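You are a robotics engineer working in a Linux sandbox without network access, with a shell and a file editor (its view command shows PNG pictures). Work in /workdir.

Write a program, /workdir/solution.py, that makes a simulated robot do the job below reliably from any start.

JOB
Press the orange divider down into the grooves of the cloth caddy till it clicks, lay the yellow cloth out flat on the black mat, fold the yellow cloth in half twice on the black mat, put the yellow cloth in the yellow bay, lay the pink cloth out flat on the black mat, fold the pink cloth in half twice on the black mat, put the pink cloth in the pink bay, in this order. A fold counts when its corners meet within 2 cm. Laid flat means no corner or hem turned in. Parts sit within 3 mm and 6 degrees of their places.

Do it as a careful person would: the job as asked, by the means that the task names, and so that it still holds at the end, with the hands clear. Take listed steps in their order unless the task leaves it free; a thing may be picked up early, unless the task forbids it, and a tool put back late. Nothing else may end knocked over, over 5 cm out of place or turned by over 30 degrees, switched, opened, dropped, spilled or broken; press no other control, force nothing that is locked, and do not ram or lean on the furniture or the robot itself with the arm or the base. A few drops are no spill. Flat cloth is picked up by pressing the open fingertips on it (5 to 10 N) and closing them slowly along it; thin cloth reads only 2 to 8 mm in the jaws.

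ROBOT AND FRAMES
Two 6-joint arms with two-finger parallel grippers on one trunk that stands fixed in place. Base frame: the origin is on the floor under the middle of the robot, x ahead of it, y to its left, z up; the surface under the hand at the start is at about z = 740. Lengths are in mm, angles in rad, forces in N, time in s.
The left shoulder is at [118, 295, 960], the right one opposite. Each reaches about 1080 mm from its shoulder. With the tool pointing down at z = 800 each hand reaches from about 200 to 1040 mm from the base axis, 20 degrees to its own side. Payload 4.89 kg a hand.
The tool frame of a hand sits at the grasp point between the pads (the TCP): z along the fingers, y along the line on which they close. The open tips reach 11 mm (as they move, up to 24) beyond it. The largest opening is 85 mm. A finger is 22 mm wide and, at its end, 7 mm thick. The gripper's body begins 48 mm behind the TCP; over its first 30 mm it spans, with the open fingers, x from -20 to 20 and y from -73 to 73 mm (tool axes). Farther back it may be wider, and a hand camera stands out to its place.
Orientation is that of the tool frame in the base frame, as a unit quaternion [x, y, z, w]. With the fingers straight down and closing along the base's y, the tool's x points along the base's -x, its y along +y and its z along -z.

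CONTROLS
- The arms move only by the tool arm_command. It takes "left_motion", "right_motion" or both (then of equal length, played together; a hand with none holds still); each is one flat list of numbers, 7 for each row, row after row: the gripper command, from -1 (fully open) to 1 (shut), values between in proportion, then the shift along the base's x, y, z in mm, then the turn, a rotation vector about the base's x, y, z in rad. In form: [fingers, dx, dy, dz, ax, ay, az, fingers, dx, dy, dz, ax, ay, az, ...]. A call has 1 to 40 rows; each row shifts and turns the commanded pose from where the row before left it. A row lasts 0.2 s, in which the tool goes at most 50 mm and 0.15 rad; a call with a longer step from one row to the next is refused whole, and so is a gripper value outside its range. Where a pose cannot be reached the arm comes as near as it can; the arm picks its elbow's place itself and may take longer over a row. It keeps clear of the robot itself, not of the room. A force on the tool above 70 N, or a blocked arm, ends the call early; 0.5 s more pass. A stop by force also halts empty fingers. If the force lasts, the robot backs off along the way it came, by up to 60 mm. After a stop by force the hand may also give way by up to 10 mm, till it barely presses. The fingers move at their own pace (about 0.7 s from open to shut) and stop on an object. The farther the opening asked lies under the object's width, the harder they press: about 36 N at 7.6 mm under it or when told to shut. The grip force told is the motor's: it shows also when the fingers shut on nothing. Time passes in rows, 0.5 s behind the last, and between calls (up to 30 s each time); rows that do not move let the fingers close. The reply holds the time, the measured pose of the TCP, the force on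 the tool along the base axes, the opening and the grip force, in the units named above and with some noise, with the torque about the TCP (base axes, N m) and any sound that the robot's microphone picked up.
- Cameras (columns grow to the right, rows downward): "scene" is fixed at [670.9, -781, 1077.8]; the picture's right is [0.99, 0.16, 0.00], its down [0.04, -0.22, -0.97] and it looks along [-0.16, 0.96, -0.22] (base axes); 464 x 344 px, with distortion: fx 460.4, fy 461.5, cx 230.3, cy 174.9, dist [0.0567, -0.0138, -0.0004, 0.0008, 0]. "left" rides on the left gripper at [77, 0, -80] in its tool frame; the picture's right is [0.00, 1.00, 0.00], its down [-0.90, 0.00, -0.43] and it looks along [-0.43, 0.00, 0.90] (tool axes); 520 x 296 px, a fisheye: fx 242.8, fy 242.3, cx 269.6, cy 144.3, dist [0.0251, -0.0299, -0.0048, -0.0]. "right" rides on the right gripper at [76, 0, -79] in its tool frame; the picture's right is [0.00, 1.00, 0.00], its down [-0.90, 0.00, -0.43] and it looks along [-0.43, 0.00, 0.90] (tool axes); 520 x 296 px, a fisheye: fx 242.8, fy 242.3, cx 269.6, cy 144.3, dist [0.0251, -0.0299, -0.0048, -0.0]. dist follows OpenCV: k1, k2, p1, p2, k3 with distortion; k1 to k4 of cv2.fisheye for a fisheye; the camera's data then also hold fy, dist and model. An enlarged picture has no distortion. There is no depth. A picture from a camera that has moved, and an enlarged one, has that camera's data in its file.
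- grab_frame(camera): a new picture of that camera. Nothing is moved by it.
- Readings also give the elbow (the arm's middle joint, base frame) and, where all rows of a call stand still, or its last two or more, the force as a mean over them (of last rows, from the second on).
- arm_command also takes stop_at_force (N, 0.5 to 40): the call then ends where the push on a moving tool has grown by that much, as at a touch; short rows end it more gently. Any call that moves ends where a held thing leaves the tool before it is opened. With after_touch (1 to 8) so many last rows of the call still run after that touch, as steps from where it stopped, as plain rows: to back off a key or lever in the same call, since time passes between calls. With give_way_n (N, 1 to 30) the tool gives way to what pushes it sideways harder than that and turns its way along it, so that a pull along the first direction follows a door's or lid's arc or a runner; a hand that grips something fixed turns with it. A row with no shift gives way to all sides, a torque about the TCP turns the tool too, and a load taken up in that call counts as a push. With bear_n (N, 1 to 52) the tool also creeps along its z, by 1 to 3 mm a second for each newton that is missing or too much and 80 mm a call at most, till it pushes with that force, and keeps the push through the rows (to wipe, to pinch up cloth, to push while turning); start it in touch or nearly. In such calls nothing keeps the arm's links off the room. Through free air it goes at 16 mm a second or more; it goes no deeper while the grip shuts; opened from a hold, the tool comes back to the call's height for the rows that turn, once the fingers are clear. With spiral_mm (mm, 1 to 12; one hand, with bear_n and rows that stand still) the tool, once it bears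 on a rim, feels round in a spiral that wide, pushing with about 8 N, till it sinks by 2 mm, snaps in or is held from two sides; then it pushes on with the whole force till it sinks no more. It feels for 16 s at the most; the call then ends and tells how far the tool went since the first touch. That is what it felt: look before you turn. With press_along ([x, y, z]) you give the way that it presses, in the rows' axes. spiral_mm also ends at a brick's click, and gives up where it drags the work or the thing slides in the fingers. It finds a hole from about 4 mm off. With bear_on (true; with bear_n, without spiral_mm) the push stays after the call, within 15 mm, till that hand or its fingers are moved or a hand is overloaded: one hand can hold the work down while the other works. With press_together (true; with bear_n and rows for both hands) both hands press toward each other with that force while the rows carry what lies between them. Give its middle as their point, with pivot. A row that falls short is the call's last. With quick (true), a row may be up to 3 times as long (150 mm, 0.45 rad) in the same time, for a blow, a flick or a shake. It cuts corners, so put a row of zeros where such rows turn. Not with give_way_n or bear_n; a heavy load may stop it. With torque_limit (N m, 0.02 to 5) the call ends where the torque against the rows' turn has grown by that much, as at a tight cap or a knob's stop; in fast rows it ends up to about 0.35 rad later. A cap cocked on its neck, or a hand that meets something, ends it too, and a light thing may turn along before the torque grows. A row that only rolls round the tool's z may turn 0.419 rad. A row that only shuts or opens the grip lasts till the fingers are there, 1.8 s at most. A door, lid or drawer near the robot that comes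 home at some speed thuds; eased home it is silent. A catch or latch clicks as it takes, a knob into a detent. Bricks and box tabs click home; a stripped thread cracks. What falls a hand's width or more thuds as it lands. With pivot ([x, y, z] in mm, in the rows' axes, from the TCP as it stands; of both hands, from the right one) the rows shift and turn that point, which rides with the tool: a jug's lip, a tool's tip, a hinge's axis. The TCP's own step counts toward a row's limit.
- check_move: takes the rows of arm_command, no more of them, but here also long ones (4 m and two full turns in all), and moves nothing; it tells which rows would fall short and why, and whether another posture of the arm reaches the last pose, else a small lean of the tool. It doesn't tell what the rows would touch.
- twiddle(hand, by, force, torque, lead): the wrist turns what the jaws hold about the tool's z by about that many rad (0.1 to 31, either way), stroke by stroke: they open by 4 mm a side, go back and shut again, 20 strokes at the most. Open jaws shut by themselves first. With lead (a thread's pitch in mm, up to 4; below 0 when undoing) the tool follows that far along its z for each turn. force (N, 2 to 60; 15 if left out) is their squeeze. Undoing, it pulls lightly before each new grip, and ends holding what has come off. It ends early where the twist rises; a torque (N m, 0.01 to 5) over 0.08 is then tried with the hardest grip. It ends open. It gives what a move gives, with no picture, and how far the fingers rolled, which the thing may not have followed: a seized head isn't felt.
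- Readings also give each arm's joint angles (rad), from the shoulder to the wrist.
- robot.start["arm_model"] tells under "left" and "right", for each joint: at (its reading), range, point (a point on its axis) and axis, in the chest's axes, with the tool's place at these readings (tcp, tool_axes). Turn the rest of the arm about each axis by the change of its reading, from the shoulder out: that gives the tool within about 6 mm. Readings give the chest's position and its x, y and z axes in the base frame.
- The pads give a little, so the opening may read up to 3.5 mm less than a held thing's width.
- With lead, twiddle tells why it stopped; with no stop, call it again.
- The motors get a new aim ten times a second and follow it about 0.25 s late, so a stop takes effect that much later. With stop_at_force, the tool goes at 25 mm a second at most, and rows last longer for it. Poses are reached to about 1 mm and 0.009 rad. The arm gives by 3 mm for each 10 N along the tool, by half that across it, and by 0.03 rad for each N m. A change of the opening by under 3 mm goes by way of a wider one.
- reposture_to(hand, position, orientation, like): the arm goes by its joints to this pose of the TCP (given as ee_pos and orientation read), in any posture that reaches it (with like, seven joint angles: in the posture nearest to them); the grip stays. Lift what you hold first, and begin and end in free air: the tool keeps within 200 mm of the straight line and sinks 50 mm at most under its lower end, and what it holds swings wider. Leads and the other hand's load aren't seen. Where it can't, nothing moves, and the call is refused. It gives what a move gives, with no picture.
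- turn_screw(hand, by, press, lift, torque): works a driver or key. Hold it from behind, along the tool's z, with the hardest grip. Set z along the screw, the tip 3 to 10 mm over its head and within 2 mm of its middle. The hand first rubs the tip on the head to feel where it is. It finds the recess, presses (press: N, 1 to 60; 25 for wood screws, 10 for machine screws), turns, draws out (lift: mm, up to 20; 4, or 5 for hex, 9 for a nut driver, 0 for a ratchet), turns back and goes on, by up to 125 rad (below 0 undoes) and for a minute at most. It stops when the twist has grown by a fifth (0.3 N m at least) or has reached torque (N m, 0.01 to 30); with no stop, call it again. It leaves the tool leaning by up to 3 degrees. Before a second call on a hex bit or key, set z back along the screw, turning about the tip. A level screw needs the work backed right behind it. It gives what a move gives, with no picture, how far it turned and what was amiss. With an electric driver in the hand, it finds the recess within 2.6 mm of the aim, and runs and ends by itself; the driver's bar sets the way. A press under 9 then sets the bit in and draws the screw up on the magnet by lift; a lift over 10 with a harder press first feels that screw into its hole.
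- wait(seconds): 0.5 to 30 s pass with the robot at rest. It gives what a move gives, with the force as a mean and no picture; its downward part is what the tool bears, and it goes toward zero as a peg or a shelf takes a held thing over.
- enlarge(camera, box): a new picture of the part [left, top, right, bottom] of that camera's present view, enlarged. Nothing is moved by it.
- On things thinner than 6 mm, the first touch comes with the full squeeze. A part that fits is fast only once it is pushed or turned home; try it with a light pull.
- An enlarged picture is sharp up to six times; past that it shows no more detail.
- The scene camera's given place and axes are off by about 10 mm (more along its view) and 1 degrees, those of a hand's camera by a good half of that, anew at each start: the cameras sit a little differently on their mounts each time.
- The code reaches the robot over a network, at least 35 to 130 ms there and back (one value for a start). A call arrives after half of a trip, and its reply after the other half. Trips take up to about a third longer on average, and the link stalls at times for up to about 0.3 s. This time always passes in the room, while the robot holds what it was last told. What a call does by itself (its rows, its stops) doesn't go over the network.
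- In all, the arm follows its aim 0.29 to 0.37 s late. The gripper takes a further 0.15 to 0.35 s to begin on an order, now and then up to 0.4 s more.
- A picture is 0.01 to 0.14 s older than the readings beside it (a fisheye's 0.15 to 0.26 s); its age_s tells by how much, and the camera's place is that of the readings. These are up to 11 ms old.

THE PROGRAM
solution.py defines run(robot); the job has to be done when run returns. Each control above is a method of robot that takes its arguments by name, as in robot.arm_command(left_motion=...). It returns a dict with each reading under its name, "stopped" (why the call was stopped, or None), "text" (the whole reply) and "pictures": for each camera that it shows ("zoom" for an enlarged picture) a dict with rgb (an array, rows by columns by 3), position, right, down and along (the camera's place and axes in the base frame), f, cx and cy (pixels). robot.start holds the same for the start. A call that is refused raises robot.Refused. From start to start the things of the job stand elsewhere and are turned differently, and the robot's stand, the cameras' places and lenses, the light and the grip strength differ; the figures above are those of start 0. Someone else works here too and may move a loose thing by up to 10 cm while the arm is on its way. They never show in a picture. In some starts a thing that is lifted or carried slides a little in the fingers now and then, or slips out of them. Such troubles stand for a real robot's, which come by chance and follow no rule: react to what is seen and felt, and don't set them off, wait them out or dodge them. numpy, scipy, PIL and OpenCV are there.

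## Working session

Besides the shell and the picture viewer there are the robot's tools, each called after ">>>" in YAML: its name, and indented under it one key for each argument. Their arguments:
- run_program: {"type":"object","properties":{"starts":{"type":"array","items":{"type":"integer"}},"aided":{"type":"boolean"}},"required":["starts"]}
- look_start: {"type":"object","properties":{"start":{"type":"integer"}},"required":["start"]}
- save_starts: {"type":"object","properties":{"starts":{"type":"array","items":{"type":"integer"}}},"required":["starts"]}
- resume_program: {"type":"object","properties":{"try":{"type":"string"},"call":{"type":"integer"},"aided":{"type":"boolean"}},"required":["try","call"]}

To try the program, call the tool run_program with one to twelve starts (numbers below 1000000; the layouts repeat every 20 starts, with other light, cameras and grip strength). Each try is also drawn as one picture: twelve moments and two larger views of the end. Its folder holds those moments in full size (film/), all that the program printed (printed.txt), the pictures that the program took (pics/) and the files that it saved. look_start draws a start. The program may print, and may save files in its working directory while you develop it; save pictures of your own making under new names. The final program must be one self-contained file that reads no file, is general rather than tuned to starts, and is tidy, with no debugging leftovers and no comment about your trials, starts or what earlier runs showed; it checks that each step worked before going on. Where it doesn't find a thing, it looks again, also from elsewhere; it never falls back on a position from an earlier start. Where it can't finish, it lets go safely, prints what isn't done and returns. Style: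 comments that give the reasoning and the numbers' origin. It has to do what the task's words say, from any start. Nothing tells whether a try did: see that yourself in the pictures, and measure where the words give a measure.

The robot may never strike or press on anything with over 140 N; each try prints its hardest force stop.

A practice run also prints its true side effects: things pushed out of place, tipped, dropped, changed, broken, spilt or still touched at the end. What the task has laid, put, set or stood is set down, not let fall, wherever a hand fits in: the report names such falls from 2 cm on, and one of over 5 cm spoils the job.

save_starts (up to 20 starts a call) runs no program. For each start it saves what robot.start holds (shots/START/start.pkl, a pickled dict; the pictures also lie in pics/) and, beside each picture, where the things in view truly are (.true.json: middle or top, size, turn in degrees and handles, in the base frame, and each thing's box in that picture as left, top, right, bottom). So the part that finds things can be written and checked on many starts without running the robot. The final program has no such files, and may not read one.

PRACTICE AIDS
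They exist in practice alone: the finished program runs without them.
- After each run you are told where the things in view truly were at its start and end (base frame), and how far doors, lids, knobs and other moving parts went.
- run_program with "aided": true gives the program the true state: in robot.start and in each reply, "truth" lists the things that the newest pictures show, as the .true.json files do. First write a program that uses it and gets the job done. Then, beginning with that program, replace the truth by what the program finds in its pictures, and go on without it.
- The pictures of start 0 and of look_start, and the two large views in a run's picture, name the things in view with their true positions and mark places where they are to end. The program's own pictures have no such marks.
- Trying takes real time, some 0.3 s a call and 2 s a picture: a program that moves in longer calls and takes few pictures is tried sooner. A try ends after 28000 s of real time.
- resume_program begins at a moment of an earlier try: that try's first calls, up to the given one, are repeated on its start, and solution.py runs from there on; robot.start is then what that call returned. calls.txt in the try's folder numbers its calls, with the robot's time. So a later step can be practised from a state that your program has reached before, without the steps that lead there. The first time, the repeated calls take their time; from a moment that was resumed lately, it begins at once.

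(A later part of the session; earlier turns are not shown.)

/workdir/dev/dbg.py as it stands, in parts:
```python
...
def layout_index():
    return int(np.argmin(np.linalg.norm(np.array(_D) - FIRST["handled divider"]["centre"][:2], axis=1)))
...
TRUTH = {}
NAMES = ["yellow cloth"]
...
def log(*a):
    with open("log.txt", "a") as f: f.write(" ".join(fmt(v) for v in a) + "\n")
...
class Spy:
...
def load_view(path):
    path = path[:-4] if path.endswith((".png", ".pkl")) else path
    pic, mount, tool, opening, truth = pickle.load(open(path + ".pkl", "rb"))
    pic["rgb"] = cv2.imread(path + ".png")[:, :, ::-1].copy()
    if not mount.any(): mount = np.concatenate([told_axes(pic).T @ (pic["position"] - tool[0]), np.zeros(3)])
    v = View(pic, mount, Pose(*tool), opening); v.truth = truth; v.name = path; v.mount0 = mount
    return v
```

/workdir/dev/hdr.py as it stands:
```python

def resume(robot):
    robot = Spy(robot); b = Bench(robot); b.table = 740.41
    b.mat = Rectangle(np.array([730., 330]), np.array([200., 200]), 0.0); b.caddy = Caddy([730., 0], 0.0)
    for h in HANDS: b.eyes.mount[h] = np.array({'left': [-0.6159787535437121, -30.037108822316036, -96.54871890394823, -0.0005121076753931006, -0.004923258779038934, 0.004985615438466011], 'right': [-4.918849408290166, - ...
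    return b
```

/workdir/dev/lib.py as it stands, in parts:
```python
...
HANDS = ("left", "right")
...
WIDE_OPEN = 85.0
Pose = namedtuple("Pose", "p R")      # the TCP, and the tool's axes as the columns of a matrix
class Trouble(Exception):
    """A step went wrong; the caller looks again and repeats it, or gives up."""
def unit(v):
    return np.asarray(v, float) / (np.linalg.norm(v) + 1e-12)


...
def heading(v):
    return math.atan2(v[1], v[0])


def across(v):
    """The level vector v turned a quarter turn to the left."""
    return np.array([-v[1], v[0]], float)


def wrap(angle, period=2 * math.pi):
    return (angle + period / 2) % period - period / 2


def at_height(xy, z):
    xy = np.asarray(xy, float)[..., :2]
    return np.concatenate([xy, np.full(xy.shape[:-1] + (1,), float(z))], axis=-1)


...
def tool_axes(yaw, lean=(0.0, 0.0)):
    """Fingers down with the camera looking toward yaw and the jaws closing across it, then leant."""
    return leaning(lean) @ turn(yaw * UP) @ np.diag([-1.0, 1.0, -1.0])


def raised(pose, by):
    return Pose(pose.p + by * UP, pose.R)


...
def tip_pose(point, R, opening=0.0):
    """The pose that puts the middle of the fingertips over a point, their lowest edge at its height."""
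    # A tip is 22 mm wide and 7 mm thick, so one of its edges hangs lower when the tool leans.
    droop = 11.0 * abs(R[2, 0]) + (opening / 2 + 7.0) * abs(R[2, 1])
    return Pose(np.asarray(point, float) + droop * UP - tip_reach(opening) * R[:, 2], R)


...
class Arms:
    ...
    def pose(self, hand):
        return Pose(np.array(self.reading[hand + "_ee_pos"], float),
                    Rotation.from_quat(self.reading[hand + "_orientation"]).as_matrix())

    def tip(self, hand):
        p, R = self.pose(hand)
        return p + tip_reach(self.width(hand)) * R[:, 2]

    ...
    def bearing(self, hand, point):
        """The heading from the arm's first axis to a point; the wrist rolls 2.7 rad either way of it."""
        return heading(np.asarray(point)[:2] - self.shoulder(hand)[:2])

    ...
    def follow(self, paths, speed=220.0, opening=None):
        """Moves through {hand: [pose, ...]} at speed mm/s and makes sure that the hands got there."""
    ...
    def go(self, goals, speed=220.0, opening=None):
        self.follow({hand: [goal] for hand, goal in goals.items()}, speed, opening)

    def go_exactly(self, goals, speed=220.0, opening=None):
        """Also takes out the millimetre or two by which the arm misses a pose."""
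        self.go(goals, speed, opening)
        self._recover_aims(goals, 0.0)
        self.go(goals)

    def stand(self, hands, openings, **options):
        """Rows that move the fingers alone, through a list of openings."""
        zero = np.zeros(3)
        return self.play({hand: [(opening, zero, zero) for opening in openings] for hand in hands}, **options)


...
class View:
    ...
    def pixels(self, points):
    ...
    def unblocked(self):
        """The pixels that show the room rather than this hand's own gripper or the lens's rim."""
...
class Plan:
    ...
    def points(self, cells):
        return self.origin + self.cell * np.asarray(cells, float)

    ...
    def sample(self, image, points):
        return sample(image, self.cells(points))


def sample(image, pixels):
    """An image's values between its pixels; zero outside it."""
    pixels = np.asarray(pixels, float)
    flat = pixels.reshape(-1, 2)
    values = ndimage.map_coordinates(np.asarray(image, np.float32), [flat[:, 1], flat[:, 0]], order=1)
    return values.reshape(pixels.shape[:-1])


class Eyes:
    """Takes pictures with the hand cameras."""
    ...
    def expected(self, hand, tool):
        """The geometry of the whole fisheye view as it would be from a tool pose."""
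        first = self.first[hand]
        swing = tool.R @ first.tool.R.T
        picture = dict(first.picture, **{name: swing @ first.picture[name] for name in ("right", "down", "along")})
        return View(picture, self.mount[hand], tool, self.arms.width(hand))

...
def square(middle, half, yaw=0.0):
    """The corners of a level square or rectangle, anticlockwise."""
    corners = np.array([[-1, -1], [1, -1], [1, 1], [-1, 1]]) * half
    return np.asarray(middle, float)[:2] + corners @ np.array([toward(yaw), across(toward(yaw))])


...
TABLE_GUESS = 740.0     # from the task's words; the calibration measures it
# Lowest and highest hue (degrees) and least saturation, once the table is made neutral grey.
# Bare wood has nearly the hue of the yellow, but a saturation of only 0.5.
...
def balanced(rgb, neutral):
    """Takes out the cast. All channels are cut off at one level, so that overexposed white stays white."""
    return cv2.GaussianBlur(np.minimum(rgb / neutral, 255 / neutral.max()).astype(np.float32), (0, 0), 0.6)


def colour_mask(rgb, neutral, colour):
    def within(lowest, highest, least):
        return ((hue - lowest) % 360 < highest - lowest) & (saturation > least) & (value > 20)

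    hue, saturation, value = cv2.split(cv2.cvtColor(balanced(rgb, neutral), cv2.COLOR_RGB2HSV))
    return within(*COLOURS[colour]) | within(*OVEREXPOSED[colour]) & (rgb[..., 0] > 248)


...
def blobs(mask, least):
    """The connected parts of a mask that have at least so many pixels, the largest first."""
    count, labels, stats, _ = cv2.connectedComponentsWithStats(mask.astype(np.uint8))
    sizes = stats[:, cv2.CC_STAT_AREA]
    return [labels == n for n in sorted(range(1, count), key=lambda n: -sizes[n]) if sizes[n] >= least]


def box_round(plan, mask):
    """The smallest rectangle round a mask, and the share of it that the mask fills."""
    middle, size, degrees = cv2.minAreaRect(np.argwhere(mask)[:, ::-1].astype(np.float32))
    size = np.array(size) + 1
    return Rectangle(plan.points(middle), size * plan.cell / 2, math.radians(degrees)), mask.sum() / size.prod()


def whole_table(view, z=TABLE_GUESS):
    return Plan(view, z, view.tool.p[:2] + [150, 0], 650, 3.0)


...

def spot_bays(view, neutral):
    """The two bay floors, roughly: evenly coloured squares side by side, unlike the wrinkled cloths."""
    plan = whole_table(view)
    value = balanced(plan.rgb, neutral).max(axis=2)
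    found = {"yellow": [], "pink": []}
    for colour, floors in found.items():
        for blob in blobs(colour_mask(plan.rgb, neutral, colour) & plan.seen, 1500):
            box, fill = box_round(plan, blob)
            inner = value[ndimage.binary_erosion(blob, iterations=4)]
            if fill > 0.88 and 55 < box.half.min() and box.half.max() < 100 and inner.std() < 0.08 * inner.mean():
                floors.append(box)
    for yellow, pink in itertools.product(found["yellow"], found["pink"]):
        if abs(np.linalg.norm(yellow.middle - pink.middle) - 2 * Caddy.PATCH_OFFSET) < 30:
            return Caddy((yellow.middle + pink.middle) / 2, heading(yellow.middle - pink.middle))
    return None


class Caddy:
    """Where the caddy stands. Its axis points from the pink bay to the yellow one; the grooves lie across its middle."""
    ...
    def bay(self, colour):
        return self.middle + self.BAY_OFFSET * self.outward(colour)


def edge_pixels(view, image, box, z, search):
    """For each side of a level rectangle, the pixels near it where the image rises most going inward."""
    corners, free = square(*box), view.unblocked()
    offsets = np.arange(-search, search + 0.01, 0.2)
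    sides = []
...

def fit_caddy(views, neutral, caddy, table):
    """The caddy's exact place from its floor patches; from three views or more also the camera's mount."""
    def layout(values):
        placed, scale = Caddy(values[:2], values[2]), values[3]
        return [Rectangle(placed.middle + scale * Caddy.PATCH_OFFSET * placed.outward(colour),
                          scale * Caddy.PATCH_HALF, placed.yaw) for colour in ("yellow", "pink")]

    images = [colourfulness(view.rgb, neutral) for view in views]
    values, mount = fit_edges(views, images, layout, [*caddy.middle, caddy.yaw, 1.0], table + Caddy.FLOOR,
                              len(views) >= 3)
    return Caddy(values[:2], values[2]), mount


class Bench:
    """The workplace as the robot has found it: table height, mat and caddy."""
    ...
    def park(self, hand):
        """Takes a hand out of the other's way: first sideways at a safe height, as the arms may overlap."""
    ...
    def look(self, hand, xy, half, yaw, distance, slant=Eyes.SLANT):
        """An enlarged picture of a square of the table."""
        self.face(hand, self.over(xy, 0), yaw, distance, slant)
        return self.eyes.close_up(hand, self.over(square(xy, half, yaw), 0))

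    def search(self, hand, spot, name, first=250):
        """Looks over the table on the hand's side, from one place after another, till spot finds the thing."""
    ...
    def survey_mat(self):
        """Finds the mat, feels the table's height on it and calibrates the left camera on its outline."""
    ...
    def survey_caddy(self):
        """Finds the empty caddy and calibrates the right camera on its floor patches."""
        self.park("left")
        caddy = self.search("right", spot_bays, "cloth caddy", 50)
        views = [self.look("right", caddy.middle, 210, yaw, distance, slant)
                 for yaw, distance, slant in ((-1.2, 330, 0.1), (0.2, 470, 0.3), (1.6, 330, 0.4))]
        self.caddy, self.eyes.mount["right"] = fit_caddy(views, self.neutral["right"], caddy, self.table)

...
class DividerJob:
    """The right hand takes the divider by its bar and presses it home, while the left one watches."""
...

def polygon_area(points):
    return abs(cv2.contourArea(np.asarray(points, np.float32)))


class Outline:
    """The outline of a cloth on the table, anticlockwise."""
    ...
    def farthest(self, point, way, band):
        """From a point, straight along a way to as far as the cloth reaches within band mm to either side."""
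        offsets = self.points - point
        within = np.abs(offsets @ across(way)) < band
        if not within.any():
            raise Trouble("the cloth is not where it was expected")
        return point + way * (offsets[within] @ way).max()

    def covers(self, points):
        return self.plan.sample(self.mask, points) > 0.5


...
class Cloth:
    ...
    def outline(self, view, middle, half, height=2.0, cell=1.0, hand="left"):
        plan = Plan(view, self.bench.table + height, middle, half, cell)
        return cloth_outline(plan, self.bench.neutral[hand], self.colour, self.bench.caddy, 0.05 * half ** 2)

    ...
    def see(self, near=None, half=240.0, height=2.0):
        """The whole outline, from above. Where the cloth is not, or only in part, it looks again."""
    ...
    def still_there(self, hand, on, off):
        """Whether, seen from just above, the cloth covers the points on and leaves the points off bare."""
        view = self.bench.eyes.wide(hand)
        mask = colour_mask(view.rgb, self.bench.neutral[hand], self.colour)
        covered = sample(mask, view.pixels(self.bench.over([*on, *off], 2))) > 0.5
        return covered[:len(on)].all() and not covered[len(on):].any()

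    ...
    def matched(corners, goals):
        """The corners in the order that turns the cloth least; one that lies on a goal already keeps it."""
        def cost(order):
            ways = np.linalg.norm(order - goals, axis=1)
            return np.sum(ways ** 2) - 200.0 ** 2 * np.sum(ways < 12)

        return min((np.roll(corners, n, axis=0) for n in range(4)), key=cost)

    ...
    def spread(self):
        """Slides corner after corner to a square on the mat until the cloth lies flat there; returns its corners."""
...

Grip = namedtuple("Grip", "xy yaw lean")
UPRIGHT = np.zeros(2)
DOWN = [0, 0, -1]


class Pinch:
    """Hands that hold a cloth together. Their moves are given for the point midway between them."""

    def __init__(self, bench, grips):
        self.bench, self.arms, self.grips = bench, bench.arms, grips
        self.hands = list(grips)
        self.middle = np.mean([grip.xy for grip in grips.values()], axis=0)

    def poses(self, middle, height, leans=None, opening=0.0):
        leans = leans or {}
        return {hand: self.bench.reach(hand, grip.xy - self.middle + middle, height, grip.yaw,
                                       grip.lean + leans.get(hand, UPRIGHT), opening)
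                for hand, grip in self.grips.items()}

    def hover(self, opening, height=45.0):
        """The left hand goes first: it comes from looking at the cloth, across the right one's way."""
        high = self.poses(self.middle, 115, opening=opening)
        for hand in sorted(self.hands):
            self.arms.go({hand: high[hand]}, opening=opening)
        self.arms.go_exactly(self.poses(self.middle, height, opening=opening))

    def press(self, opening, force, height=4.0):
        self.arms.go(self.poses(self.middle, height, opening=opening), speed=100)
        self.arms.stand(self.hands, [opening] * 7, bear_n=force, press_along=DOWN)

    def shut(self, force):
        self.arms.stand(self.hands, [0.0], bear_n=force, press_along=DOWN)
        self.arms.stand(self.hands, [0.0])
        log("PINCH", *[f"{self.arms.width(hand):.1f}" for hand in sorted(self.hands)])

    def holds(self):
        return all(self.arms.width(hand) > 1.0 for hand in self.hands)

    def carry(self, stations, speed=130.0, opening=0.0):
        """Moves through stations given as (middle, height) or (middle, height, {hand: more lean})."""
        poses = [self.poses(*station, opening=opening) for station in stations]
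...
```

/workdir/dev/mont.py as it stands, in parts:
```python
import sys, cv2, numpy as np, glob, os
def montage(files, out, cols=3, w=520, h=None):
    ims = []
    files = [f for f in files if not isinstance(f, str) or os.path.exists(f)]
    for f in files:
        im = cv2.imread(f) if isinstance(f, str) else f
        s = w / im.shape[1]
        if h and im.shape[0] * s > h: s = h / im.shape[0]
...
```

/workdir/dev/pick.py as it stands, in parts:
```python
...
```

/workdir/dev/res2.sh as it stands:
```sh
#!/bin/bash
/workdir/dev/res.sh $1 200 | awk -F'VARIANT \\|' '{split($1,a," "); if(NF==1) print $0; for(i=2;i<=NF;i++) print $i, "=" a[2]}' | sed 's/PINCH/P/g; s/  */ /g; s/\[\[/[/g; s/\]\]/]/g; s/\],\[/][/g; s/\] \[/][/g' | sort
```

```bash
cd /workdir/dev; ./res2.sh 034 | grep bay | cut -c1-250; cat res.sh; python3 pick.py 034 6 260 220,229,231 "RESULT f2:0:0" "RESULT f2:1:0" "RESULT bay:0:0" "RESULT f2:1:1" "RESULT bay:0:1" "RESULT bay:1:1"
```

```text
 T00 N00 C0 y flat 10 P 2.9 3.7 f1 [-4,7][0,3] P 3.6 3.9 z [-28,15,2][-9,15,-1][8,11,10] f2 [-6,15][-1,6][-7,10] S16 20 P 5.1 bay [2,-6][-1,5][-7,6] S19 21 0.26 =220
 T00 N05 C1 p flat 4 P 2.8 3.2 f1 [-4,6][-1,1] P 4.5 3.6 z [-20,18,0][-14,10,-3][4,5,6] f2 [-7,11][0,4][-4,7] S13 18 P 5.1 bay [-10,-2][-4,-1][-7,-6] S10 22 0.26 =220
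 T09 N02 C2 p flat 4 P 2.9 2.9 f1 [-3,7][-3,2] P 2.9 2.2 tr [-3,-14][-6,-23] P 2.1 4.2 z [-16,-18,3][-14,9,0][3,-32,6] f2 [-28,-10][-2,9][-2,-32] S41 30 P 9.2 bay [5,-99][-3,-11][32,17] S119 41 0.26 =229
 T09 N09 C1 y flat 9 P 3.2 2.9 f1 [-4,6][1,2] P 3 2 tr [-7,-14][-3,-15] P 2.8 3.5 z [-39,11,4][-29,18,6][2,11,19] f2 [-14,10][-3,6][-13,4] S17 20 P 6.7 bay [-4,2][-6,6][-8,4] S11 38 0.21 =229
 T11 N04 C0 p flat 4 P 2.8 2.7 f1 [-4,5][-3,2] P 3.4 4.8 z [-23,17,6][-14,10,3][11,6,11] f2 [-8,19][-2,10][-2,3] S20 15 P 3.4 bay [4,14][0,10][-6,-11] S27 35 0.22 =231
 T11 N11 C3 y flat 3 P 2.8 2.7 f1 [-4,6][-1,1] P 4.3 3.3 z [-30,15,3][-11,14,-2][1,9,8] f2 [-8,19][-1,10][-4,8] S20 17 P 3.9 bay [1,-14][-1,6][-1,10] S24 40 0.23 =231
#!/bin/bash
# res.sh run  -> short results
for d in $(ls -d /workdir/runs/$1_* | sort -V); do echo "= ${d##*start}" $(grep -E "^(VARIANT|DIVIDER|RESULT|TROUBLE|PINCH|CRASH)" $d/log.txt | sed 's/\.0\b//g; s/RESULT//; s/; the commanded.*//; s/stopped in row//; s/: the held thing left the tool/ lost/; s/, /,/g' | cut -c1-${2:-100}); done
```

View /workdir/dev/m.png

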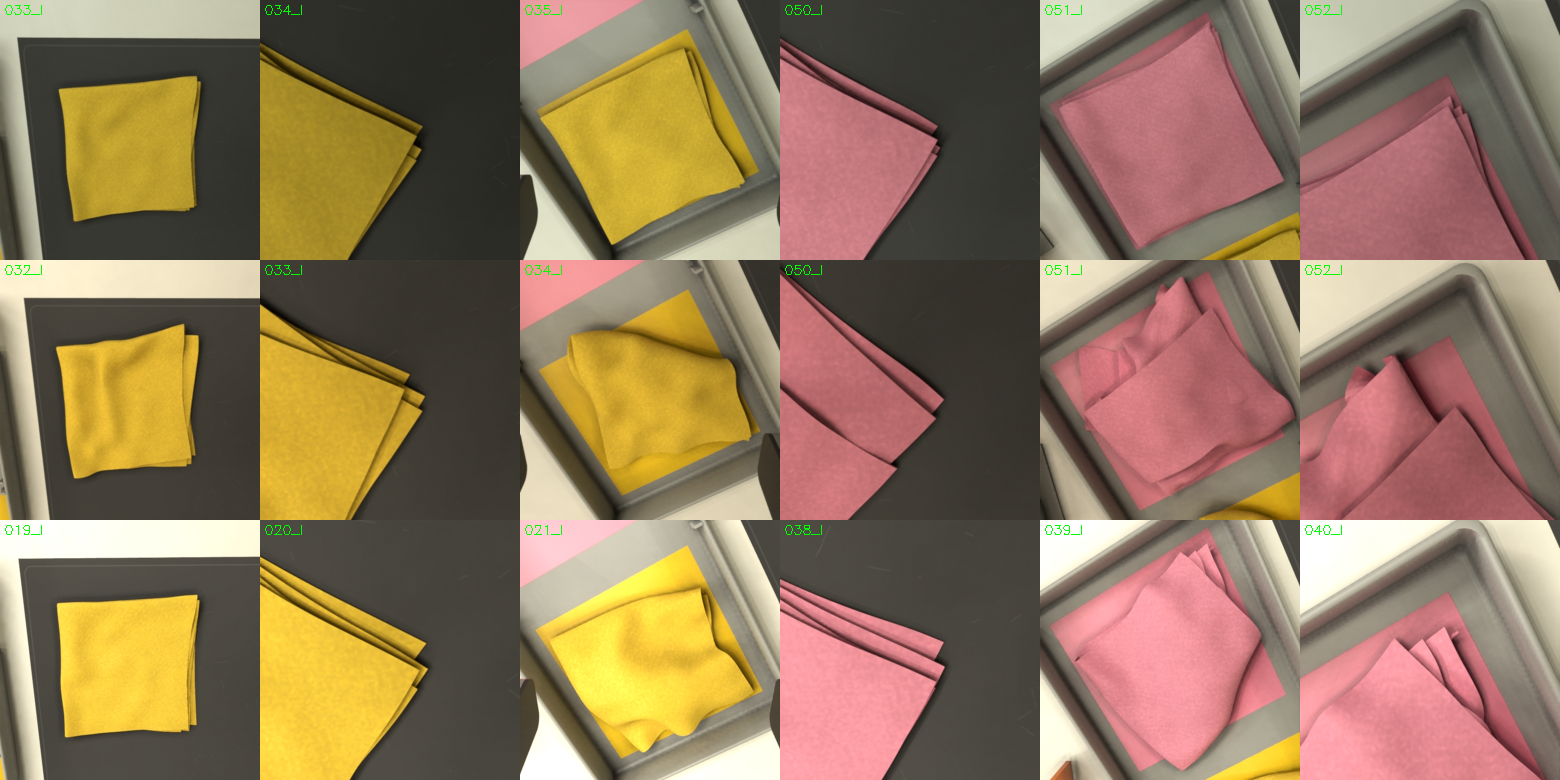

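```bash
cd /workdir/dev; grep -n "fold1(" e*.py | cut -c1-170; cat t14.py; cat e19.py e20.py; cat rs.py
```

```text
e10.py:11:        C = x.fold1(x.top())
e11.py:29:        C = x.fold1(x.top(), o=o)
e12.py:7:        C = x.fold1(x.top())
e14.py:12:        pts = f.fold1()
e15.py:15:        pts = f.fold1(*VA[A])
e18.py:12:        pts = f.fold1(.15, [6, 4.2][A])
e19.py:10:        pts = f.fold1(.15, 5, 186)
e20.py:9:        ol = f.fold1(f.spread(k % 2))
e21.py:8:        ol = f.wide2(f.fold1(f.spread()), w, two)
e24.py:8:        ol = f.fold2(f.fold1(f.spread()), [(.7, .7), (.7, .1)][F])
e25.py:12:        ol = f.fold1(f.spread())
from lib import *
import glob, re, sys
def views(runs, pat, off=0):
    for run in runs:
        for d in sorted(glob.glob(f'/workdir/runs/{run}_*')):
            L = open(d + '/log.txt').read().split('\n')
            fs = sorted(glob.glob(d + '/v/*_l.pkl'))
            neutral = neutral_colour(load_view(fs[0]))
            for i, l in enumerate(L):
                if re.match(pat, l):
                    n = sum('view v/' in x for x in L[:i]) + off
                    col = [x.split()[1] for x in L[:i] if x.startswith('      TRUE')][-1]
                    f = glob.glob(f'{d}/v/{n:03d}_*.pkl')
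                    if f: yield d[-3:], col, load_view(f[0]), neutral
if __name__ == "__main__":
  for s, col, v, neutral in views(['028', '025'], 'RESULT f2'):
    T = np.array(v.truth[col + ' cloth']['own_corners'], float); c = v.truth[col + ' cloth']['centre']
    ol = cloth_outline(Plan(v, 743, c, 140, .5), neutral, col, Caddy([730, 0], 0))
    P = ol.points; ex, ey = np.eye(2)
    near = P[P[:, 0] > P[:, 0].max() - 30]; A, B = near[:, 1].min(), near[:, 1].max()
    near = P[P[:, 1] > B - 30]; A2, B2 = near[:, 0].min(), near[:, 0].max()
    print(s, col[0], 'Wy %.0f range %.0f min-A %.0f B-max %.0f | Wx %.0f range %.0f min-A %.0f B-max %.0f | z' % (B - A, np.ptp(T[:, 1]), T[:, 1].min() - A, B - T[:, 1].max(), B2 - A2, np.ptp(T[:, 0]), T[:, 0].min() - A2, B2 - T[:, 0].max()), (T[:, 2] - 740).astype(int))

V = [(13, 0, 7), (28, 7, 0), (28, 14, 0), (42, 12, 0)]
def run(robot):
    b, k = begin(robot)
    for n, colour in enumerate(("yellow", "pink")):
        first = int(k // 4 == 1)
        log("VARIANT |", f"V{k % 4}", colour[0], f"F{first}")
        f = J(b, colour)
        f.c.spread(first)
        pts = f.fold1(.15, 5, 186)
        f.ridge2(pts, *V[k % 4], (.7, -.1))
        o = f.c.see((635, 245), 130, 4); f.note("f2")
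        f.stack(o.points[np.argmax(o.points.sum(1))] - 12)
        f.tobay(o.points, 25, 44, 3)

V = [(32, .5, 0, 0), (42, .5, 0, 20), (42, .4, 4, 40), (55, .5, 0, 0)]
def run(robot):
    b, k = begin(robot)
    for n, colour in enumerate(("yellow", "pink")):
        modes = ["xx", "dx", "dd"][k % 3]; NAMES[:] = [colour + " cloth"]
        log("VARIANT |", modes, f"V{k // 3}", colour[0], f"F{k % 2}")
        f = K(b, colour)
        ol = f.fold1(f.spread(k % 2))
        for t in range(3):
            ok, ol = f.ridge2(ol, *V[(k // 3 + t) % 4])
            if ok: break
        else: return
        ol = f.relay(ol, modes)
        f.tobay(ol, modes)
import sys,re,glob,pickle,numpy as np
# rs.py run_folder pattern occurrence -> header for resume
d='/workdir/runs/'+sys.argv[1]; L=open(d+'/log.txt').read().split('\n')
i=[i for i,l in enumerate(L) if re.match(sys.argv[2],l)][int(sys.argv[3])]
n=[int(m.group(1)) for l in L[:i] for m in [re.match(r'    #(\d+)',l)] if m][-1]
M={h:pickle.load(open(sorted(glob.glob(d+f'/v/*_{h[0]}.pkl'))[-1],'rb'))[1].tolist() for h in ('left','right')}
import cv2
from lib import load_view, neutral_colour
N={h:neutral_colour(load_view(sorted(glob.glob(d+f'/v/*_{h[0]}.pkl'))[0])).tolist() for h in ('left','right')}
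t=[float(l.split()[1]) for l in L if l.startswith('table')][0]
open('/workdir/dev/hdr.py','w').write(f'''
def resume(robot):
    robot = Spy(robot); b = Bench(robot); b.table = {t}
    b.mat = Rectangle(np.array([730., 330]), np.array([200., 200]), 0.0); b.caddy = Caddy([730., 0], 0.0)
    for h in HANDS: b.eyes.mount[h] = np.array({M}[h]); b.neutral[h] = np.array({N}[h])
    return b
''')
print('call',n)
```

```bash
cd /workdir/runs; grep -h "^TROUBLE" 02[5-9]_*/log.txt 03*_*/log.txt | cut -c1-110 | sed 's/[0-9]\+/N/g' | sort | uniq -c; grep -h "STOP" 02[5-9]_*/log.txt 03*_*/log.txt | sed 's/.*STOP//' | cut -c1-90 | sed 's/[0-9]\+/N/g' | sort | uniq -c; cd ../dev; ./res2.sh 033 | cut -c1-200 | grep -v "^=" | awk '{print}' | head -24
```

```text
      1 TROUBLE stopped in row N (left hand): the held thing left the tool; the commanded pose is now the measured one
      1 TROUBLE stopped in row N (right hand): the force on the tool passed its limit at N N (the readings are from 
      2 TROUBLE stopped in row N (right hand): the force on the tool passed its limit at N N (the readings are from a
      2 TROUBLE stopped in row N (right hand): the held thing left the tool; the commanded pose is now the measured on
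      7 TROUBLE the divider does not stand upright
      1 TROUBLE the left hand fell short of its goal
      5  stopped in row N (left hand): the force on the tool changed by as much as was asked; the
     55  stopped in row N (left hand): the force on the tool changed by as much as was asked; the 
      1  stopped in row N (left hand): the force on the tool passed its limit at N N (the readin
      1  stopped in row N (left hand): the force on the tool passed its limit at N N (the reading
      1  stopped in row N (left hand): the held thing left the tool; the commanded pose is now the
      6  stopped in row N (right hand): the force on the tool changed by as much as was asked; the
      1  stopped in row N (right hand): the force on the tool passed its limit at N N (the readi
      2  stopped in row N (right hand): the force on the tool passed its limit at N N (the readin
      2  stopped in row N (right hand): the held thing left the tool; the commanded pose is now th
 K0 F0 P0 p flat 4 P 3.6 2.3 f1 [-4,8][-3,3] P 3.7 3.9 z [-20,20,4][-13,10,0][4,1,6] f2 [-9,16][-2,5][-4,5] S18 30 p11 [-10,12][-2,5][-4,6] S15 30 P 7.7 z [0,10,-6][2,0,-6][-4,3,10] bay [-17,-13][-12,
 K0 F0 P0 y flat 3 P 2.9 5.1 f1 [0,8][-1,1] P 3.9 4.1 z [-30,16,3][-13,13,1][6,8,11] f2 [-7,20][-3,9][-5,6] S21 16 p14 [-9,16][-3,9][-5,6] S18 16 P 6.4 z [4,10,8][5,6,-3][2,3,4] bay [-9,16][-6,9][3,2]
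 K0 F0 P1 p flat 4 P 4.6 5.1 f1 [-3,9][-3,3] P 4.7 4.9 z [-22,20,6][-11,7,-2][6,7,10] f2 [-11,15][0,2][-5,5] S18 28 p10 [-10,14][0,3][-5,5] S17 28 P 6.9 z [-2,1,-7][-3,-4,-13][-2,0,5] bay [-6,-6][-1,-
 K0 F0 P1 y flat 3 P 4 3 f1 [-2,7][-1,1] P 3.7 4.3 z [-30,12,3][-10,14,-1][2,8,9] f2 [-8,13][-2,4][-6,7] S15 19 p6 [-7,13][-2,4][-6,7] S15 19 P 6.5 z [1,6,-11][1,1,-5][1,3,10] bay [-6,7][1,-2][-4,6] S
 K0 F1 P0 p flat 4 P 2.7 2.4 f1 [-3,7][-2,1] P 3.8 3.9 z [-19,15,-1][-11,8,-2][7,2,7] f2 [-7,16][0,4][-2,3] S17 25 p14 [-8,10][-1,4][-3,3] S13 25 P 10.1 z [2,7,-8][0,3,-4][-3,2,17] bay [-10,-8][-4,-4]
 K0 F1 P0 y flat 5 P 2.5 3.7 f1 [-7,5][-5,2] P 4.6 4.5 z [-24,18,4][-7,13,-2][2,7,9] f2 [-5,15][2,6][-2,4] S16 16 p11 [-6,10][2,6][-2,4] S12 16 P 6.5 z [1,8,-10][2,2,-4][3,3,9] bay [-12,15][-7,8][4,1]
 K0 F1 P1 p flat 4 P 4 2.7 f1 [-3,6][-2,2] P 3.8 3.9 z [-13,17,1][-8,9,-1][6,3,7] f2 [-7,15][-3,6][-4,5] S16 16 p12 [-8,14][-5,5][-5,4] S16 15 P 6.5 z [3,7,-10][0,1,-5][2,3,9] bay [-14,-7][-3,1][-7,-4
 K0 F1 P1 y flat 5 P 2.6 2.4 f1 [-4,6][-5,1] P 4.4 2.9 z [-26,16,4][-7,14,-1][7,9,9] f2 [-7,17][1,8][-5,9] S18 28 p9 [-8,16][1,7][-7,8] S18 28 P 5.9 z [3,8,-11][5,4,-3][4,3,10] bay [-9,18][-2,10][-1,9
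 K1 F0 P0 p flat 4 P 3 2.9 f1 [-3,7][-2,0] P 3.8 4.1 z [-18,18,1][-8,12,-1][5,7,10] f2 [-7,12][-1,0][-8,6] S14 24 p6 [-7,10][-1,0][-8,6] S12 24 P 7.2 z [-11,13,-11][-7,3,-4][-10,-6,12] bay [-11,-5][-2
 K1 F0 P0 y flat 3 P 2.4 2.6 f1 [-4,4][-3,2] P 3 3.4 z [-30,8,1][-11,11,-2][1,4,6] f2 [-5,12][0,5][-1,3] S13 16 p10 [-6,8][0,5][-1,2] S10 16 P 7.2 z [-10,11,-26][-6,4,-5][-6,-9,10] bay [-10,13][-4,9][
 K1 F0 P1 p flat 4 P 3.4 2.2 f1 [-3,7][-3,3] P 3.5 4.1 z [-18,19,1][-14,8,-3][0,5,7] f2 [-7,15][-1,5][-5,4] S16 15 p12 [-8,14][-2,4][-5,3] S16 15 P 6.8 z [-9,18,-13][-17,5,0][-10,2,8] bay [-16,-5][-5,
 K1 F0 P1 y flat 5 P 2.3 2.4 f1 [-4,5][-3,0] P 4 4.7 z [-22,13,2][-4,10,0][3,4,9] f2 [-5,15][0,6][-3,2] S16 17 p12 [-5,14][-2,5][-3,2] S15 17 P 8.4 z [-2,12,-18][-9,3,-17][-6,-8,8] bay [-1,11][-6,6][-
 K1 F1 P0 p flat 4 P 3 2.9 f1 [-4,7][-2,2] P 4.6 3.4 z [-23,22,3][-5,12,-1][7,8,8] f2 [-7,17][-2,6][-6,8] S18 31 p9 [-6,15][-1,6][-5,8] S16 31 P 7.7 z [-1,14,-11][-13,0,-5][-6,-12,16] bay [-13,-2][-7,
 K1 F1 P0 y flat 6 P 2.2 2.5 f1 [-4,7][-4,3] P 4.8 3.6 z [-26,19,3][-7,16,-1][2,10,8] f2 [-7,16][-1,5][-5,8] S17 17 p9 [-8,11][-1,4][-6,7] S13 17 P 7.4 z [5,7,-18][-9,7,-6][-16,0,7] bay [-6,15][1,2][-
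 K1 F1 P1 p flat 4 P 3.4 2.5 f1 [-3,8][-1,1] P 3.7 5.7 z [-23,16,3][-9,8,0][6,5,9] f2 [-8,14][-3,2][-8,5] S16 24 p11 [-8,13][-4,2][-9,5] S15 24 P 7.1 z [-13,23,-9][-16,14,-2][-13,6,9] bay [-12,-11][-4
 K1 F1 P1 y flat 3 P 2.3 4 f1 [-4,7][-3,1] P 3.5 3.7 z [-28,11,2][-7,14,-1][2,5,8] f2 [-8,15][-3,8][-3,5] S17 17 p11 [-8,15][-3,8][-4,5] S17 16 P 7.2 z [-1,23,-14][-15,17,0][-10,8,12] bay [-9,13][-4,8
 K2 F0 P0 p flat 4 P 3 2.7 f1 [-2,8][-2,1] P 4.4 4.7 z [-17,16,2][-11,9,0][13,8,13] f2 [-7,13][-3,5][-4,4] S14 16 p11 [-7,10][-3,5][-4,4] S12 16 P 6.4 z [-11,19,-19][0,8,-7][2,5,-3] bay [-24,-1][-2,-1
 K2 F0 P0 y flat 3 P 2.7 1.8 f1 [-1,9][-1,2] P 4.6 3.2 z [-28,16,4][-9,13,-2][2,10,9] f2 [-7,19][-2,10][-4,6] S20 16 p15 [-7,13][-2,10][-3,6] S15 16 P 6.3 z [-13,9,-14][-3,10,-12][0,8,-3] bay [-4,14][
 K2 F0 P1 p flat 4 P 2.6 3.1 f1 [-4,6][-2,2] P 4.3 3.4 z [-19,24,4][-9,12,-2][6,8,8] f2 [-10,16][-2,6][-6,8] S19 25 p8 [-11,16][-3,6][-7,8] S19 26 P 6.4 z [-6,20,-13][-2,8,-11][1,9,-4] bay [-25,0][-10
 K2 F0 P1 y flat 5 P 2.8 2.9 f1 [-4,7][-3,3] P 4.8 3.6 z [-28,16,-1][-10,13,-4][2,7,6] f2 [-9,19][-2,10][-6,6] S21 16 p12 [-9,18][-3,9][-6,7] S20 16 P 6.4 z [-10,22,-11][-7,9,-11][-2,8,0] bay [-8,24][
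 K2 F1 P0 p flat 4 P 3.2 2.8 f1 [-3,5][-2,0] P 3.6 3.5 z [-20,17,0][-14,8,-2][7,4,8] f2 [-7,14][-4,6][-3,3] S15 16 p11 [-8,11][-4,6][-3,4] S13 16 P 6.1 z [34,-11,-40][3,12,-5][5,7,-3] bay [-15,43][-1,
 K2 F1 P0 y flat 3 P 3.2 2.6 f1 [-3,5][-2,2] P 4.9 3.6 z [-28,16,4][-9,15,0][2,9,10] f2 [-8,17][-2,8][-6,8] S19 16 p11 [-9,13][-2,8][-6,7] S15 16 P 6.3 z [-10,14,-14][-3,8,-10][-4,10,-1] bay [-1,22][1
 K2 F1 P1 p flat 4 P 3.1 2.9 f1 [-2,7][-1,0] P 3.5 3.5 z [-20,16,3][-12,9,0][10,6,12] f2 [-8,15][-2,5][-5,5] S17 16 p11 [-8,14][-2,5][-4,5] S16 16 P 6.3 z [-19,22,-24][1,12,-11][-1,8,-4] bay [-45,19][
 K2 F1 P1 y flat 3 P 3.4 2.6 f1 [-1,8][0,0] P 3.6 3.5 z [-33,12,3][-14,13,-1][1,8,8] f2 [-8,19][-1,9][-3,6] S20 17 p13 [-8,18][-2,8][-3,6] S19 17 P 7 z [-9,21,-11][-6,10,-9][0,8,-4] bay [-16,34][-7,9]
```

```bash
cd /workdir/dev; cp -r src src_old_2330
python3 - <<'EOF'
import re
def sub(path, old, new):
    s = open(path).read(); assert s.count(old) == 1, (path, old, s.count(old)); open(path, 'w').write(s.replace(old, new))

sub('src/f_outline.py', '''def polygon_area(points):
    return abs(cv2.contourArea(np.asarray(points, np.float32)))


''', '')
sub('src/f_outline.py', '''    def covers(self, points):
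        return self.plan.sample(self.mask, points) > 0.5
''', '''    def tip(self, way, depth):
        """The outermost point along a way, sideways in the middle of the cloth's last so many mm."""
        end = (self.points @ way).max()
        middle = self.inside[self.inside @ way > end - depth].mean(axis=0)
        return middle + (end - middle @ way) * way

    def breadth(self, way):
        """How long the side is that faces a way, with every ply that shows there."""
        side = self.points[self.points @ way > (self.points @ way).max() - 30]
        return np.ptp(side @ across(way))
''')
sub('src/c_survey.py', '''def spot_bays(view, neutral):
    """The two bay floors, roughly: evenly coloured squares side by side, unlike the wrinkled cloths."""
    plan = whole_table(view)
    value = balanced(plan.rgb, neutral).max(axis=2)
    found = {"yellow": [], "pink": []}
    for colour, floors in found.items():
        for blob in blobs(colour_mask(plan.rgb, neutral, colour) & plan.seen, 1500):
            box, fill = box_round(plan, blob)
            inner = value[ndimage.binary_erosion(blob, iterations=4)]
            if fill > 0.88 and 55 < box.half.min() and box.half.max() < 100 and inner.std() < 0.08 * inner.mean():
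                floors.append(box)
    for yellow, pink in itertools.product(found["yellow"], found["pink"]):
''', '''def spot_floors(view, neutral, colour):
    """What may be a bay's floor: an evenly coloured square, unlike a wrinkled cloth."""
    plan = whole_table(view)
    value = balanced(plan.rgb, neutral).max(axis=2)
    for blob in blobs(colour_mask(plan.rgb, neutral, colour) & plan.seen, 1500):
        box, fill = box_round(plan, blob)
        inner = value[ndimage.binary_erosion(blob, iterations=4)]
        if fill > 0.88 and 55 < box.half.min() and box.half.max() < 100 and inner.std() < 0.08 * inner.mean():
            yield box


def spot_bays(view, neutral):
    """The empty caddy, roughly: a yellow and a pink floor side by side."""
    for yellow, pink in itertools.product(*(spot_floors(view, neutral, colour) for colour in CLOTHS)):
''')
sub('src/c_survey.py', '''# Lowest and highest hue''', '''CLOTHS = ("yellow", "pink")
# Lowest and highest hue''')
sub('src/c_survey.py', '''        return self.middle + self.BAY_OFFSET * self.outward(colour)
''', '''        return self.middle + self.BAY_OFFSET * self.outward(colour)

    def moved_to(self, colour, floor):
        """The caddy shifted, and turned as little as may be, so that a bay's floor lies on a square."""
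        turned = Caddy(self.middle, self.yaw + wrap(floor.yaw - self.yaw, math.pi / 2))
        return Caddy(floor.middle - self.PATCH_OFFSET * turned.outward(colour), turned.yaw)
''')
sub('src/c_survey.py', '''def fit_caddy(views, neutral, caddy, table):
    """The caddy's exact place from its floor patches;''', '''def fit_caddy(views, neutral, caddy, table, empty=CLOTHS):
    """The caddy's exact place from its empty bays' floors;''')
sub('src/c_survey.py', '''placed.yaw) for colour in ("yellow", "pink")]''', '''placed.yaw) for colour in empty]''')
open('src/d_bench.py', 'a').write('''
    def find_bay_again(self, colour):
        """Measures an empty bay once more with the right camera: the caddy is loose and may have been moved."""
        def spot(view, neutral):
            found = (self.caddy.moved_to(colour, floor) for floor in spot_floors(view, neutral, colour))
            return min(found, key=lambda caddy: np.linalg.norm(caddy.middle - self.caddy.middle), default=None)

        caddy = self.search("right", spot, f"{colour} bay", 100)
        bay = caddy.bay(colour)
        view = self.look("right", bay, 120, self.arms.bearing("right", bay), 380, 0.25)
        self.caddy, _ = fit_caddy([view], self.neutral["right"], caddy, self.table, [colour])
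        self.park("right")
''')
s = open('src/h_pinch.py').read()
s = s[:s.index('Grip = namedtuple')] + '''Grip = namedtuple("Grip", "xy yaw lean")
UPRIGHT = np.zeros(2)
DOWN = [0, 0, -1]


class Pinch:
    """Hands that hold a cloth together. Their moves are given for the point midway between them."""

    def __init__(self, bench, grips):
        self.bench, self.arms, self.grips = bench, bench.arms, grips
        self.hands = list(grips)
        self.middle = np.mean([grip.xy for grip in grips.values()], axis=0)

    def poses(self, middle, height, leans=None, opening=0.0):
        """The height may differ between the hands, as {hand: height}; leans are added to those of the grips."""
        heights = height if isinstance(height, dict) else dict.fromkeys(self.hands, height)
        return {hand: self.bench.reach(hand, grip.xy - self.middle + middle, heights[hand], grip.yaw,
                                       grip.lean + (leans or {}).get(hand, UPRIGHT), opening)
                for hand, grip in self.grips.items()}

    def hover(self, opening, height=45.0):
        """The left hand goes first: it comes from looking at the cloth, across the right one's way."""
        high = self.poses(self.middle, 115, opening=opening)
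        for hand in sorted(self.hands):
            self.arms.go({hand: high[hand]}, opening=opening)
        self.arms.go_exactly(self.poses(self.middle, height, opening=opening))

    def gather(self, opening, force):
        """Presses the open fingertips on the cloth and closes them along it."""
        self.arms.go(self.poses(self.middle, 4, opening=opening), speed=100)
        self.arms.stand(self.hands, [opening] * 7, bear_n=force, press_along=DOWN)
        self.arms.stand(self.hands, [0.0], bear_n=force, press_along=DOWN)
        self.arms.stand(self.hands, [0.0])
        log("PINCH", *[f"{self.arms.width(hand):.1f}" for hand in sorted(self.hands)])

    def holds(self):
        return all(self.arms.width(hand) > 0.8 for hand in self.hands)      # empty jaws read under 0.5 mm

    def move(self, stations, speed=130.0, opening=0.0):
        """Moves through stations given as (middle, height) or (middle, height, leans)."""
        poses = [self.poses(*station, opening=opening) for station in stations]
        self.arms.follow({hand: [pose[hand] for pose in poses] for hand in self.hands}, speed)

    def carry(self, stations, speed=130.0):
        self.move(stations, speed)
        if not self.holds():
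            raise Trouble("the cloth is not in the hand")

    def withdraw(self, opening, back=30.0, up=70.0):
        """Opens, and draws the fingers out along their own direction so that they do not hook the cloth."""
        self.arms.stand(self.hands, [opening])
        out = {hand: Pose(self.arms.aim[hand].p - back * self.arms.aim[hand].R[:, 2], self.arms.aim[hand].R)
               for hand in self.hands}
        self.arms.go(out, 60)
        self.arms.go({hand: raised(pose, up) for hand, pose in out.items()}, 120)
'''
open('src/h_pinch.py', 'w').write(s)
EOF
cat > src/i_fold.py <<'EOF'


class Folding(Cloth):
    """Folds a cloth by lifting it along its middle line: the halves hang level and are laid down together."""

    TILT = 12.0
    FIRST = (0.0, 0.0, 0.0)

    def take(self, pinch, opening, force, beyond, height=45.0):
        """Pinches the cloth up, once a last look has shown it under the left hand and not at the point beyond."""
        pinch.hover(opening, height)
        grip = pinch.grips["left"].xy
        if not self.still_there("left", [grip + 8 * unit(grip - beyond)], [beyond]):
            raise Trouble(f"the {self.colour} cloth has been moved")
        pinch.gather(opening, force)

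    def fold_once(self, corners):
        """The hands take the middles of the near and the far hem; the crease ends up on the right."""
        near, far = (corners[0] + corners[3]) / 2, (corners[1] + corners[2]) / 2
        along = unit(far - near)
        aside, yaw = across(along), heading(along)
        dr, dl, tilt = self.FIRST
        pinch = Pinch(self.bench, {"right": Grip(near + 13 * along + dr * aside, yaw, UPRIGHT),
                                   "left": Grip(far - 12 * along + dl * aside, yaw, UPRIGHT)})
        self.take(pinch, 40.0, 7, far + 14 * along)
        start = pinch.middle
        pinch.carry([(start, 60)])
        pinch.grips["right"] = Grip(near + 10 * along + dr * aside, yaw, -0.15 * along)
        end = start + ((self.place - start) @ aside - 113) * aside
        high = lambda h: {"left": h - tilt / 2, "right": h + tilt / 2}
        pinch.carry([(start + 32 * aside, high(160)), (end + 220 * aside, high(160))])
        pinch.carry([(end + 148 * aside, high(110)), (end + 48 * aside, high(26)), (end, 9)], 100)
        self.arms.stand(HANDS, [30.0])
        pinch.move([(end, 5), (end - 40 * aside, 5)], 40, 30.0)
        pinch.withdraw(30.0)
        strip = self.see(end + 62 * aside, 180)
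        log("RESULT f1", offsets(2), int(strip.breadth(along)), int(strip.breadth(-along)), int(strip.breadth(aside)))
        return strip

    def hems(self, point, along):
        """A point on the open side of the strip, and that side's direction, from close by."""
        aside = across(along)
        near = self.close_outline(point, heading(-aside), 190, Eyes.SLANT)
        first, second = (near.farthest(point + way * along, aside, 4) for way in (-23, 23))
        return (first + second) / 2, unit(second - first)

    def close_outline(self, point, yaw, distance, slant):
        near = self.outline(self.bench.look("left", point, 55, yaw, distance, slant), point, 45, 1, 0.25)
        if near is None:
            raise Trouble(f"the {self.colour} cloth has been moved")
        return near

    def fold_again(self, strip):
        corners = self.matched(strip.corners(), square(strip.middle, np.array([150, 75]), heading(self.ahead)))
        along = unit(corners[1] + corners[2] - corners[0] - corners[3])
        aside = across(along)
        crease = strip.farthest((corners[0] + corners[1]) / 2, -aside, 25)
        hem, hem_way = self.hems(strip.farthest((corners[2] + corners[3]) / 2, aside, 25), along)
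        outward = across(hem_way)
        pinch = Pinch(self.bench, {"left": Grip(hem - 9.2 * outward, heading(-outward), -0.5 * outward),
                                   "right": Grip(crease + 13 * aside, heading(aside), 0.1 * aside)})

        def station(way, height, tilt, back=0.0):
            heights = {"left": height - tilt * self.TILT / 2, "right": height + tilt * self.TILT / 2}
            return pinch.middle + way * along, heights, {"left": 0.7 * back * along, "right": 0.4 * back * along}

        self.take(pinch, 40.0, 7, hem + 12 * outward, 30)
        pinch.carry([station(0, 55, 0.3)])
        if not self.still_there("left", [], [hem - way * aside for way in (15, 30, 45)]):
            log("TROUBLE ply")
        pinch.carry([station(0, 80, 0.5), station(32, 165, 1), station(97, 165, 1)])
        pinch.carry([station(30, 110, 1, 0.3), station(-70, 26, 1, 1), station(-118, 10, 0, 1)], 100)
        pinch.withdraw(26.0)
        packet = self.see(pinch.middle - 60 * along, 130, 4)
        log("RESULT f2", offsets(), int(packet.breadth(along)), int(packet.breadth(aside)))
        return packet
EOF
cat > src/j_bay.py <<'EOF'


class ClothJob(Folding):
    """Takes one cloth from its heap to its bay."""

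    HOLD, PITCH, BEGIN, END, LAST, OPEN = 22.0, 0.6, -75.0, 110.0, 0.0, 34.0
    PATH = ((0.25, 0.8), (0.6, 0.5), (0.87, 0.22))

    def put_away(self, packet):
        bench, arms = self.bench, self.arms
        out = unit(self.ahead + self.aside)
        stack = self.close_outline(packet.tip(out, 5) - 15 * out, -1.0, 200, 0.15).tip(out, 25)
        length = 201 - self.HOLD
        pinch = Pinch(bench, {"left": Grip(stack - self.HOLD * out, heading(-out), UPRIGHT)})
        self.take(pinch, WIDE_OPEN, 9, stack + 6 * out)
        pinch.carry([(pinch.middle - back * length * out, up, {"left": share * self.PITCH * out}) for back, up, share in
                     ((0.06, 0.3 * length, 0), (0.25, 0.7 * length, 0.6), (0.6, length + 20, 1), (0.7, length + 80, 1))])
        log("RESULT z", offsets(3, bench))
        pinch.carry([(bench.mat.middle + 120 * self.aside, length + 80, {"left": self.PITCH * out})])
        bench.find_bay_again(self.colour)
        bay = bench.caddy.bay(self.colour)
        side = across(bench.caddy.outward(self.colour))
        out = unit(side * np.sign(side @ self.aside) + bench.caddy.outward(self.colour))
        pinch = Pinch(bench, {"left": Grip(bay, heading(-out), UPRIGHT)})

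        def station(way, height, share):
            return bay + way * out, height, {"left": (self.LAST + share * (self.PITCH - self.LAST)) * out}

        end = self.END - self.HOLD
        pinch.carry([(bay + 220 * self.aside, *station(0, length + 80, 1)[1:]), station(0, length + 80, 1),
                     station(self.BEGIN, length + 30, 1), station(self.BEGIN, length, 1)])
        pinch.carry([station(self.BEGIN + way * (end - self.BEGIN), height * length, height) for way, height in self.PATH]
                    + [station(end, 8, 0)], 80)
        log("RESULT d", offsets(4, bench))
        pinch.withdraw(self.OPEN, 35, 30)
        log("RESULT o", offsets(4, bench))
        self.pat(bay + (end - 2) * out, heading(-out), Caddy.FLOOR)
        bench.look("left", bay, 110, -0.5, 300, 0.05)
        log("RESULT bay", offsets())
        bench.look("left", bay + 85 * out, 55, -0.5, 200, 0.05)

    def pat(self, xy, yaw, floor):
        reach = self.bench.reach
        self.arms.go({"left": reach("left", xy, floor + 55, yaw)}, opening=0.0)
        self.arms.stand(["left"], [0.0])
        self.arms.go({"left": reach("left", xy, floor + 4, yaw)}, 40)
        self.arms.go({"left": reach("left", xy, floor + 125, yaw)}, 100)

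    def run(self):
        self.put_away(self.fold_again(self.fold_once(self.spread())))
EOF
cat >> dbg.py <<'EOF'
def I(v): return np.round(v).astype(int).tolist()
def spread_of(C): return int(max(np.linalg.norm(a - b) for a in C for b in C))
def truth(): return np.array(TRUTH[NAMES[0]]["own_corners"], float) - [0, 0, 740]
def offsets(mode=0, bench=None):
    if not TRUTH: return ""
    if bench: bench.eyes.robot.grab_frame(camera="left")
    T = truth()
    if mode == 2: return f"{I((T[0] - T[1])[:2])}{I((T[3] - T[2])[:2])}"
    if mode == 4: return f"S{spread_of(T)}"
    if mode == 3: return f"S{spread_of(T)}"
    return f"{I((T - T[2])[[0, 1, 3], :2])} S{spread_of(T)} h{int(TRUTH[NAMES[0]]['top_z'] - 740)} a{int(100 * TRUTH[NAMES[0]]['lies_open'])}"
def quick(robot, divider=False):
    robot = Spy(robot); NAMES[:] = []
    b = Bench(robot); b.survey_mat(); b.survey_caddy()
    if divider: DividerJob(b).run()
    return b, layout_index()
EOF
cat > e26.py <<'EOF'
CA = [dict(), dict(PITCH=.9, BEGIN=-85), dict(LAST=.5), dict(PITCH=.3, BEGIN=-68)]
F1 = [(0, 0, 0), (3, 0, 0), (-3, 0, 0), (0, 0, 8)]
def run(robot):
    b, k = quick(robot)
    for n, colour in enumerate(CLOTHS):
        NAMES[:] = [colour + " cloth"]
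        f = ClothJob(b, colour)
        f.TILT = [12, 20, 28][k % 3]; ca = k % 4; f1 = (k // 3 + n) % 4
        f.__dict__.update(CA[ca]); f.FIRST = F1[f1]
        log("VARIANT |", f"C{ca} T{f.TILT} F{f1}", colour[0])
        f.run()
EOF
./mk.sh e26.py
cat > t16.py <<'EOF'
from lib import *
import glob
v = load_view('/workdir/runs/034_start220/v/001_l.pkl')
class A: 
    def width(s,h): return s.w
E = Eyes.__new__(Eyes); E.first={'left':v}; E.mount={'left':v.mount}; E.arms=A()
for name, w, h, yaw, lean, pts in [('f1',40,45,0,(0,0),[(-8,0),(26,0)]),('f2',40,30,-math.pi/2,(0,-.5),[(0,-8),(0,21.2)]),('bay',85,45,math.pi,(0,0),[(-8,0),(28,0)])]:
    E.arms.w=w
    vv=E.expected('left', tip_pose([0,0,740+h], tool_axes(yaw,lean), w))
    px=vv.pixels(at_height(pts,742)); print(name, px.round(), sample(vv.unblocked(),px))
EOF
python3 t16.py
```

```text
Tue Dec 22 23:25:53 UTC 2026
f1 [[271. 145.]
 [271. 187.]] [1. 1.]
f2 [[271. 151.]
 [271. 120.]] [1. 1.]
bay [[271. 175.]
 [271. 123.]] [1. 1.]
```

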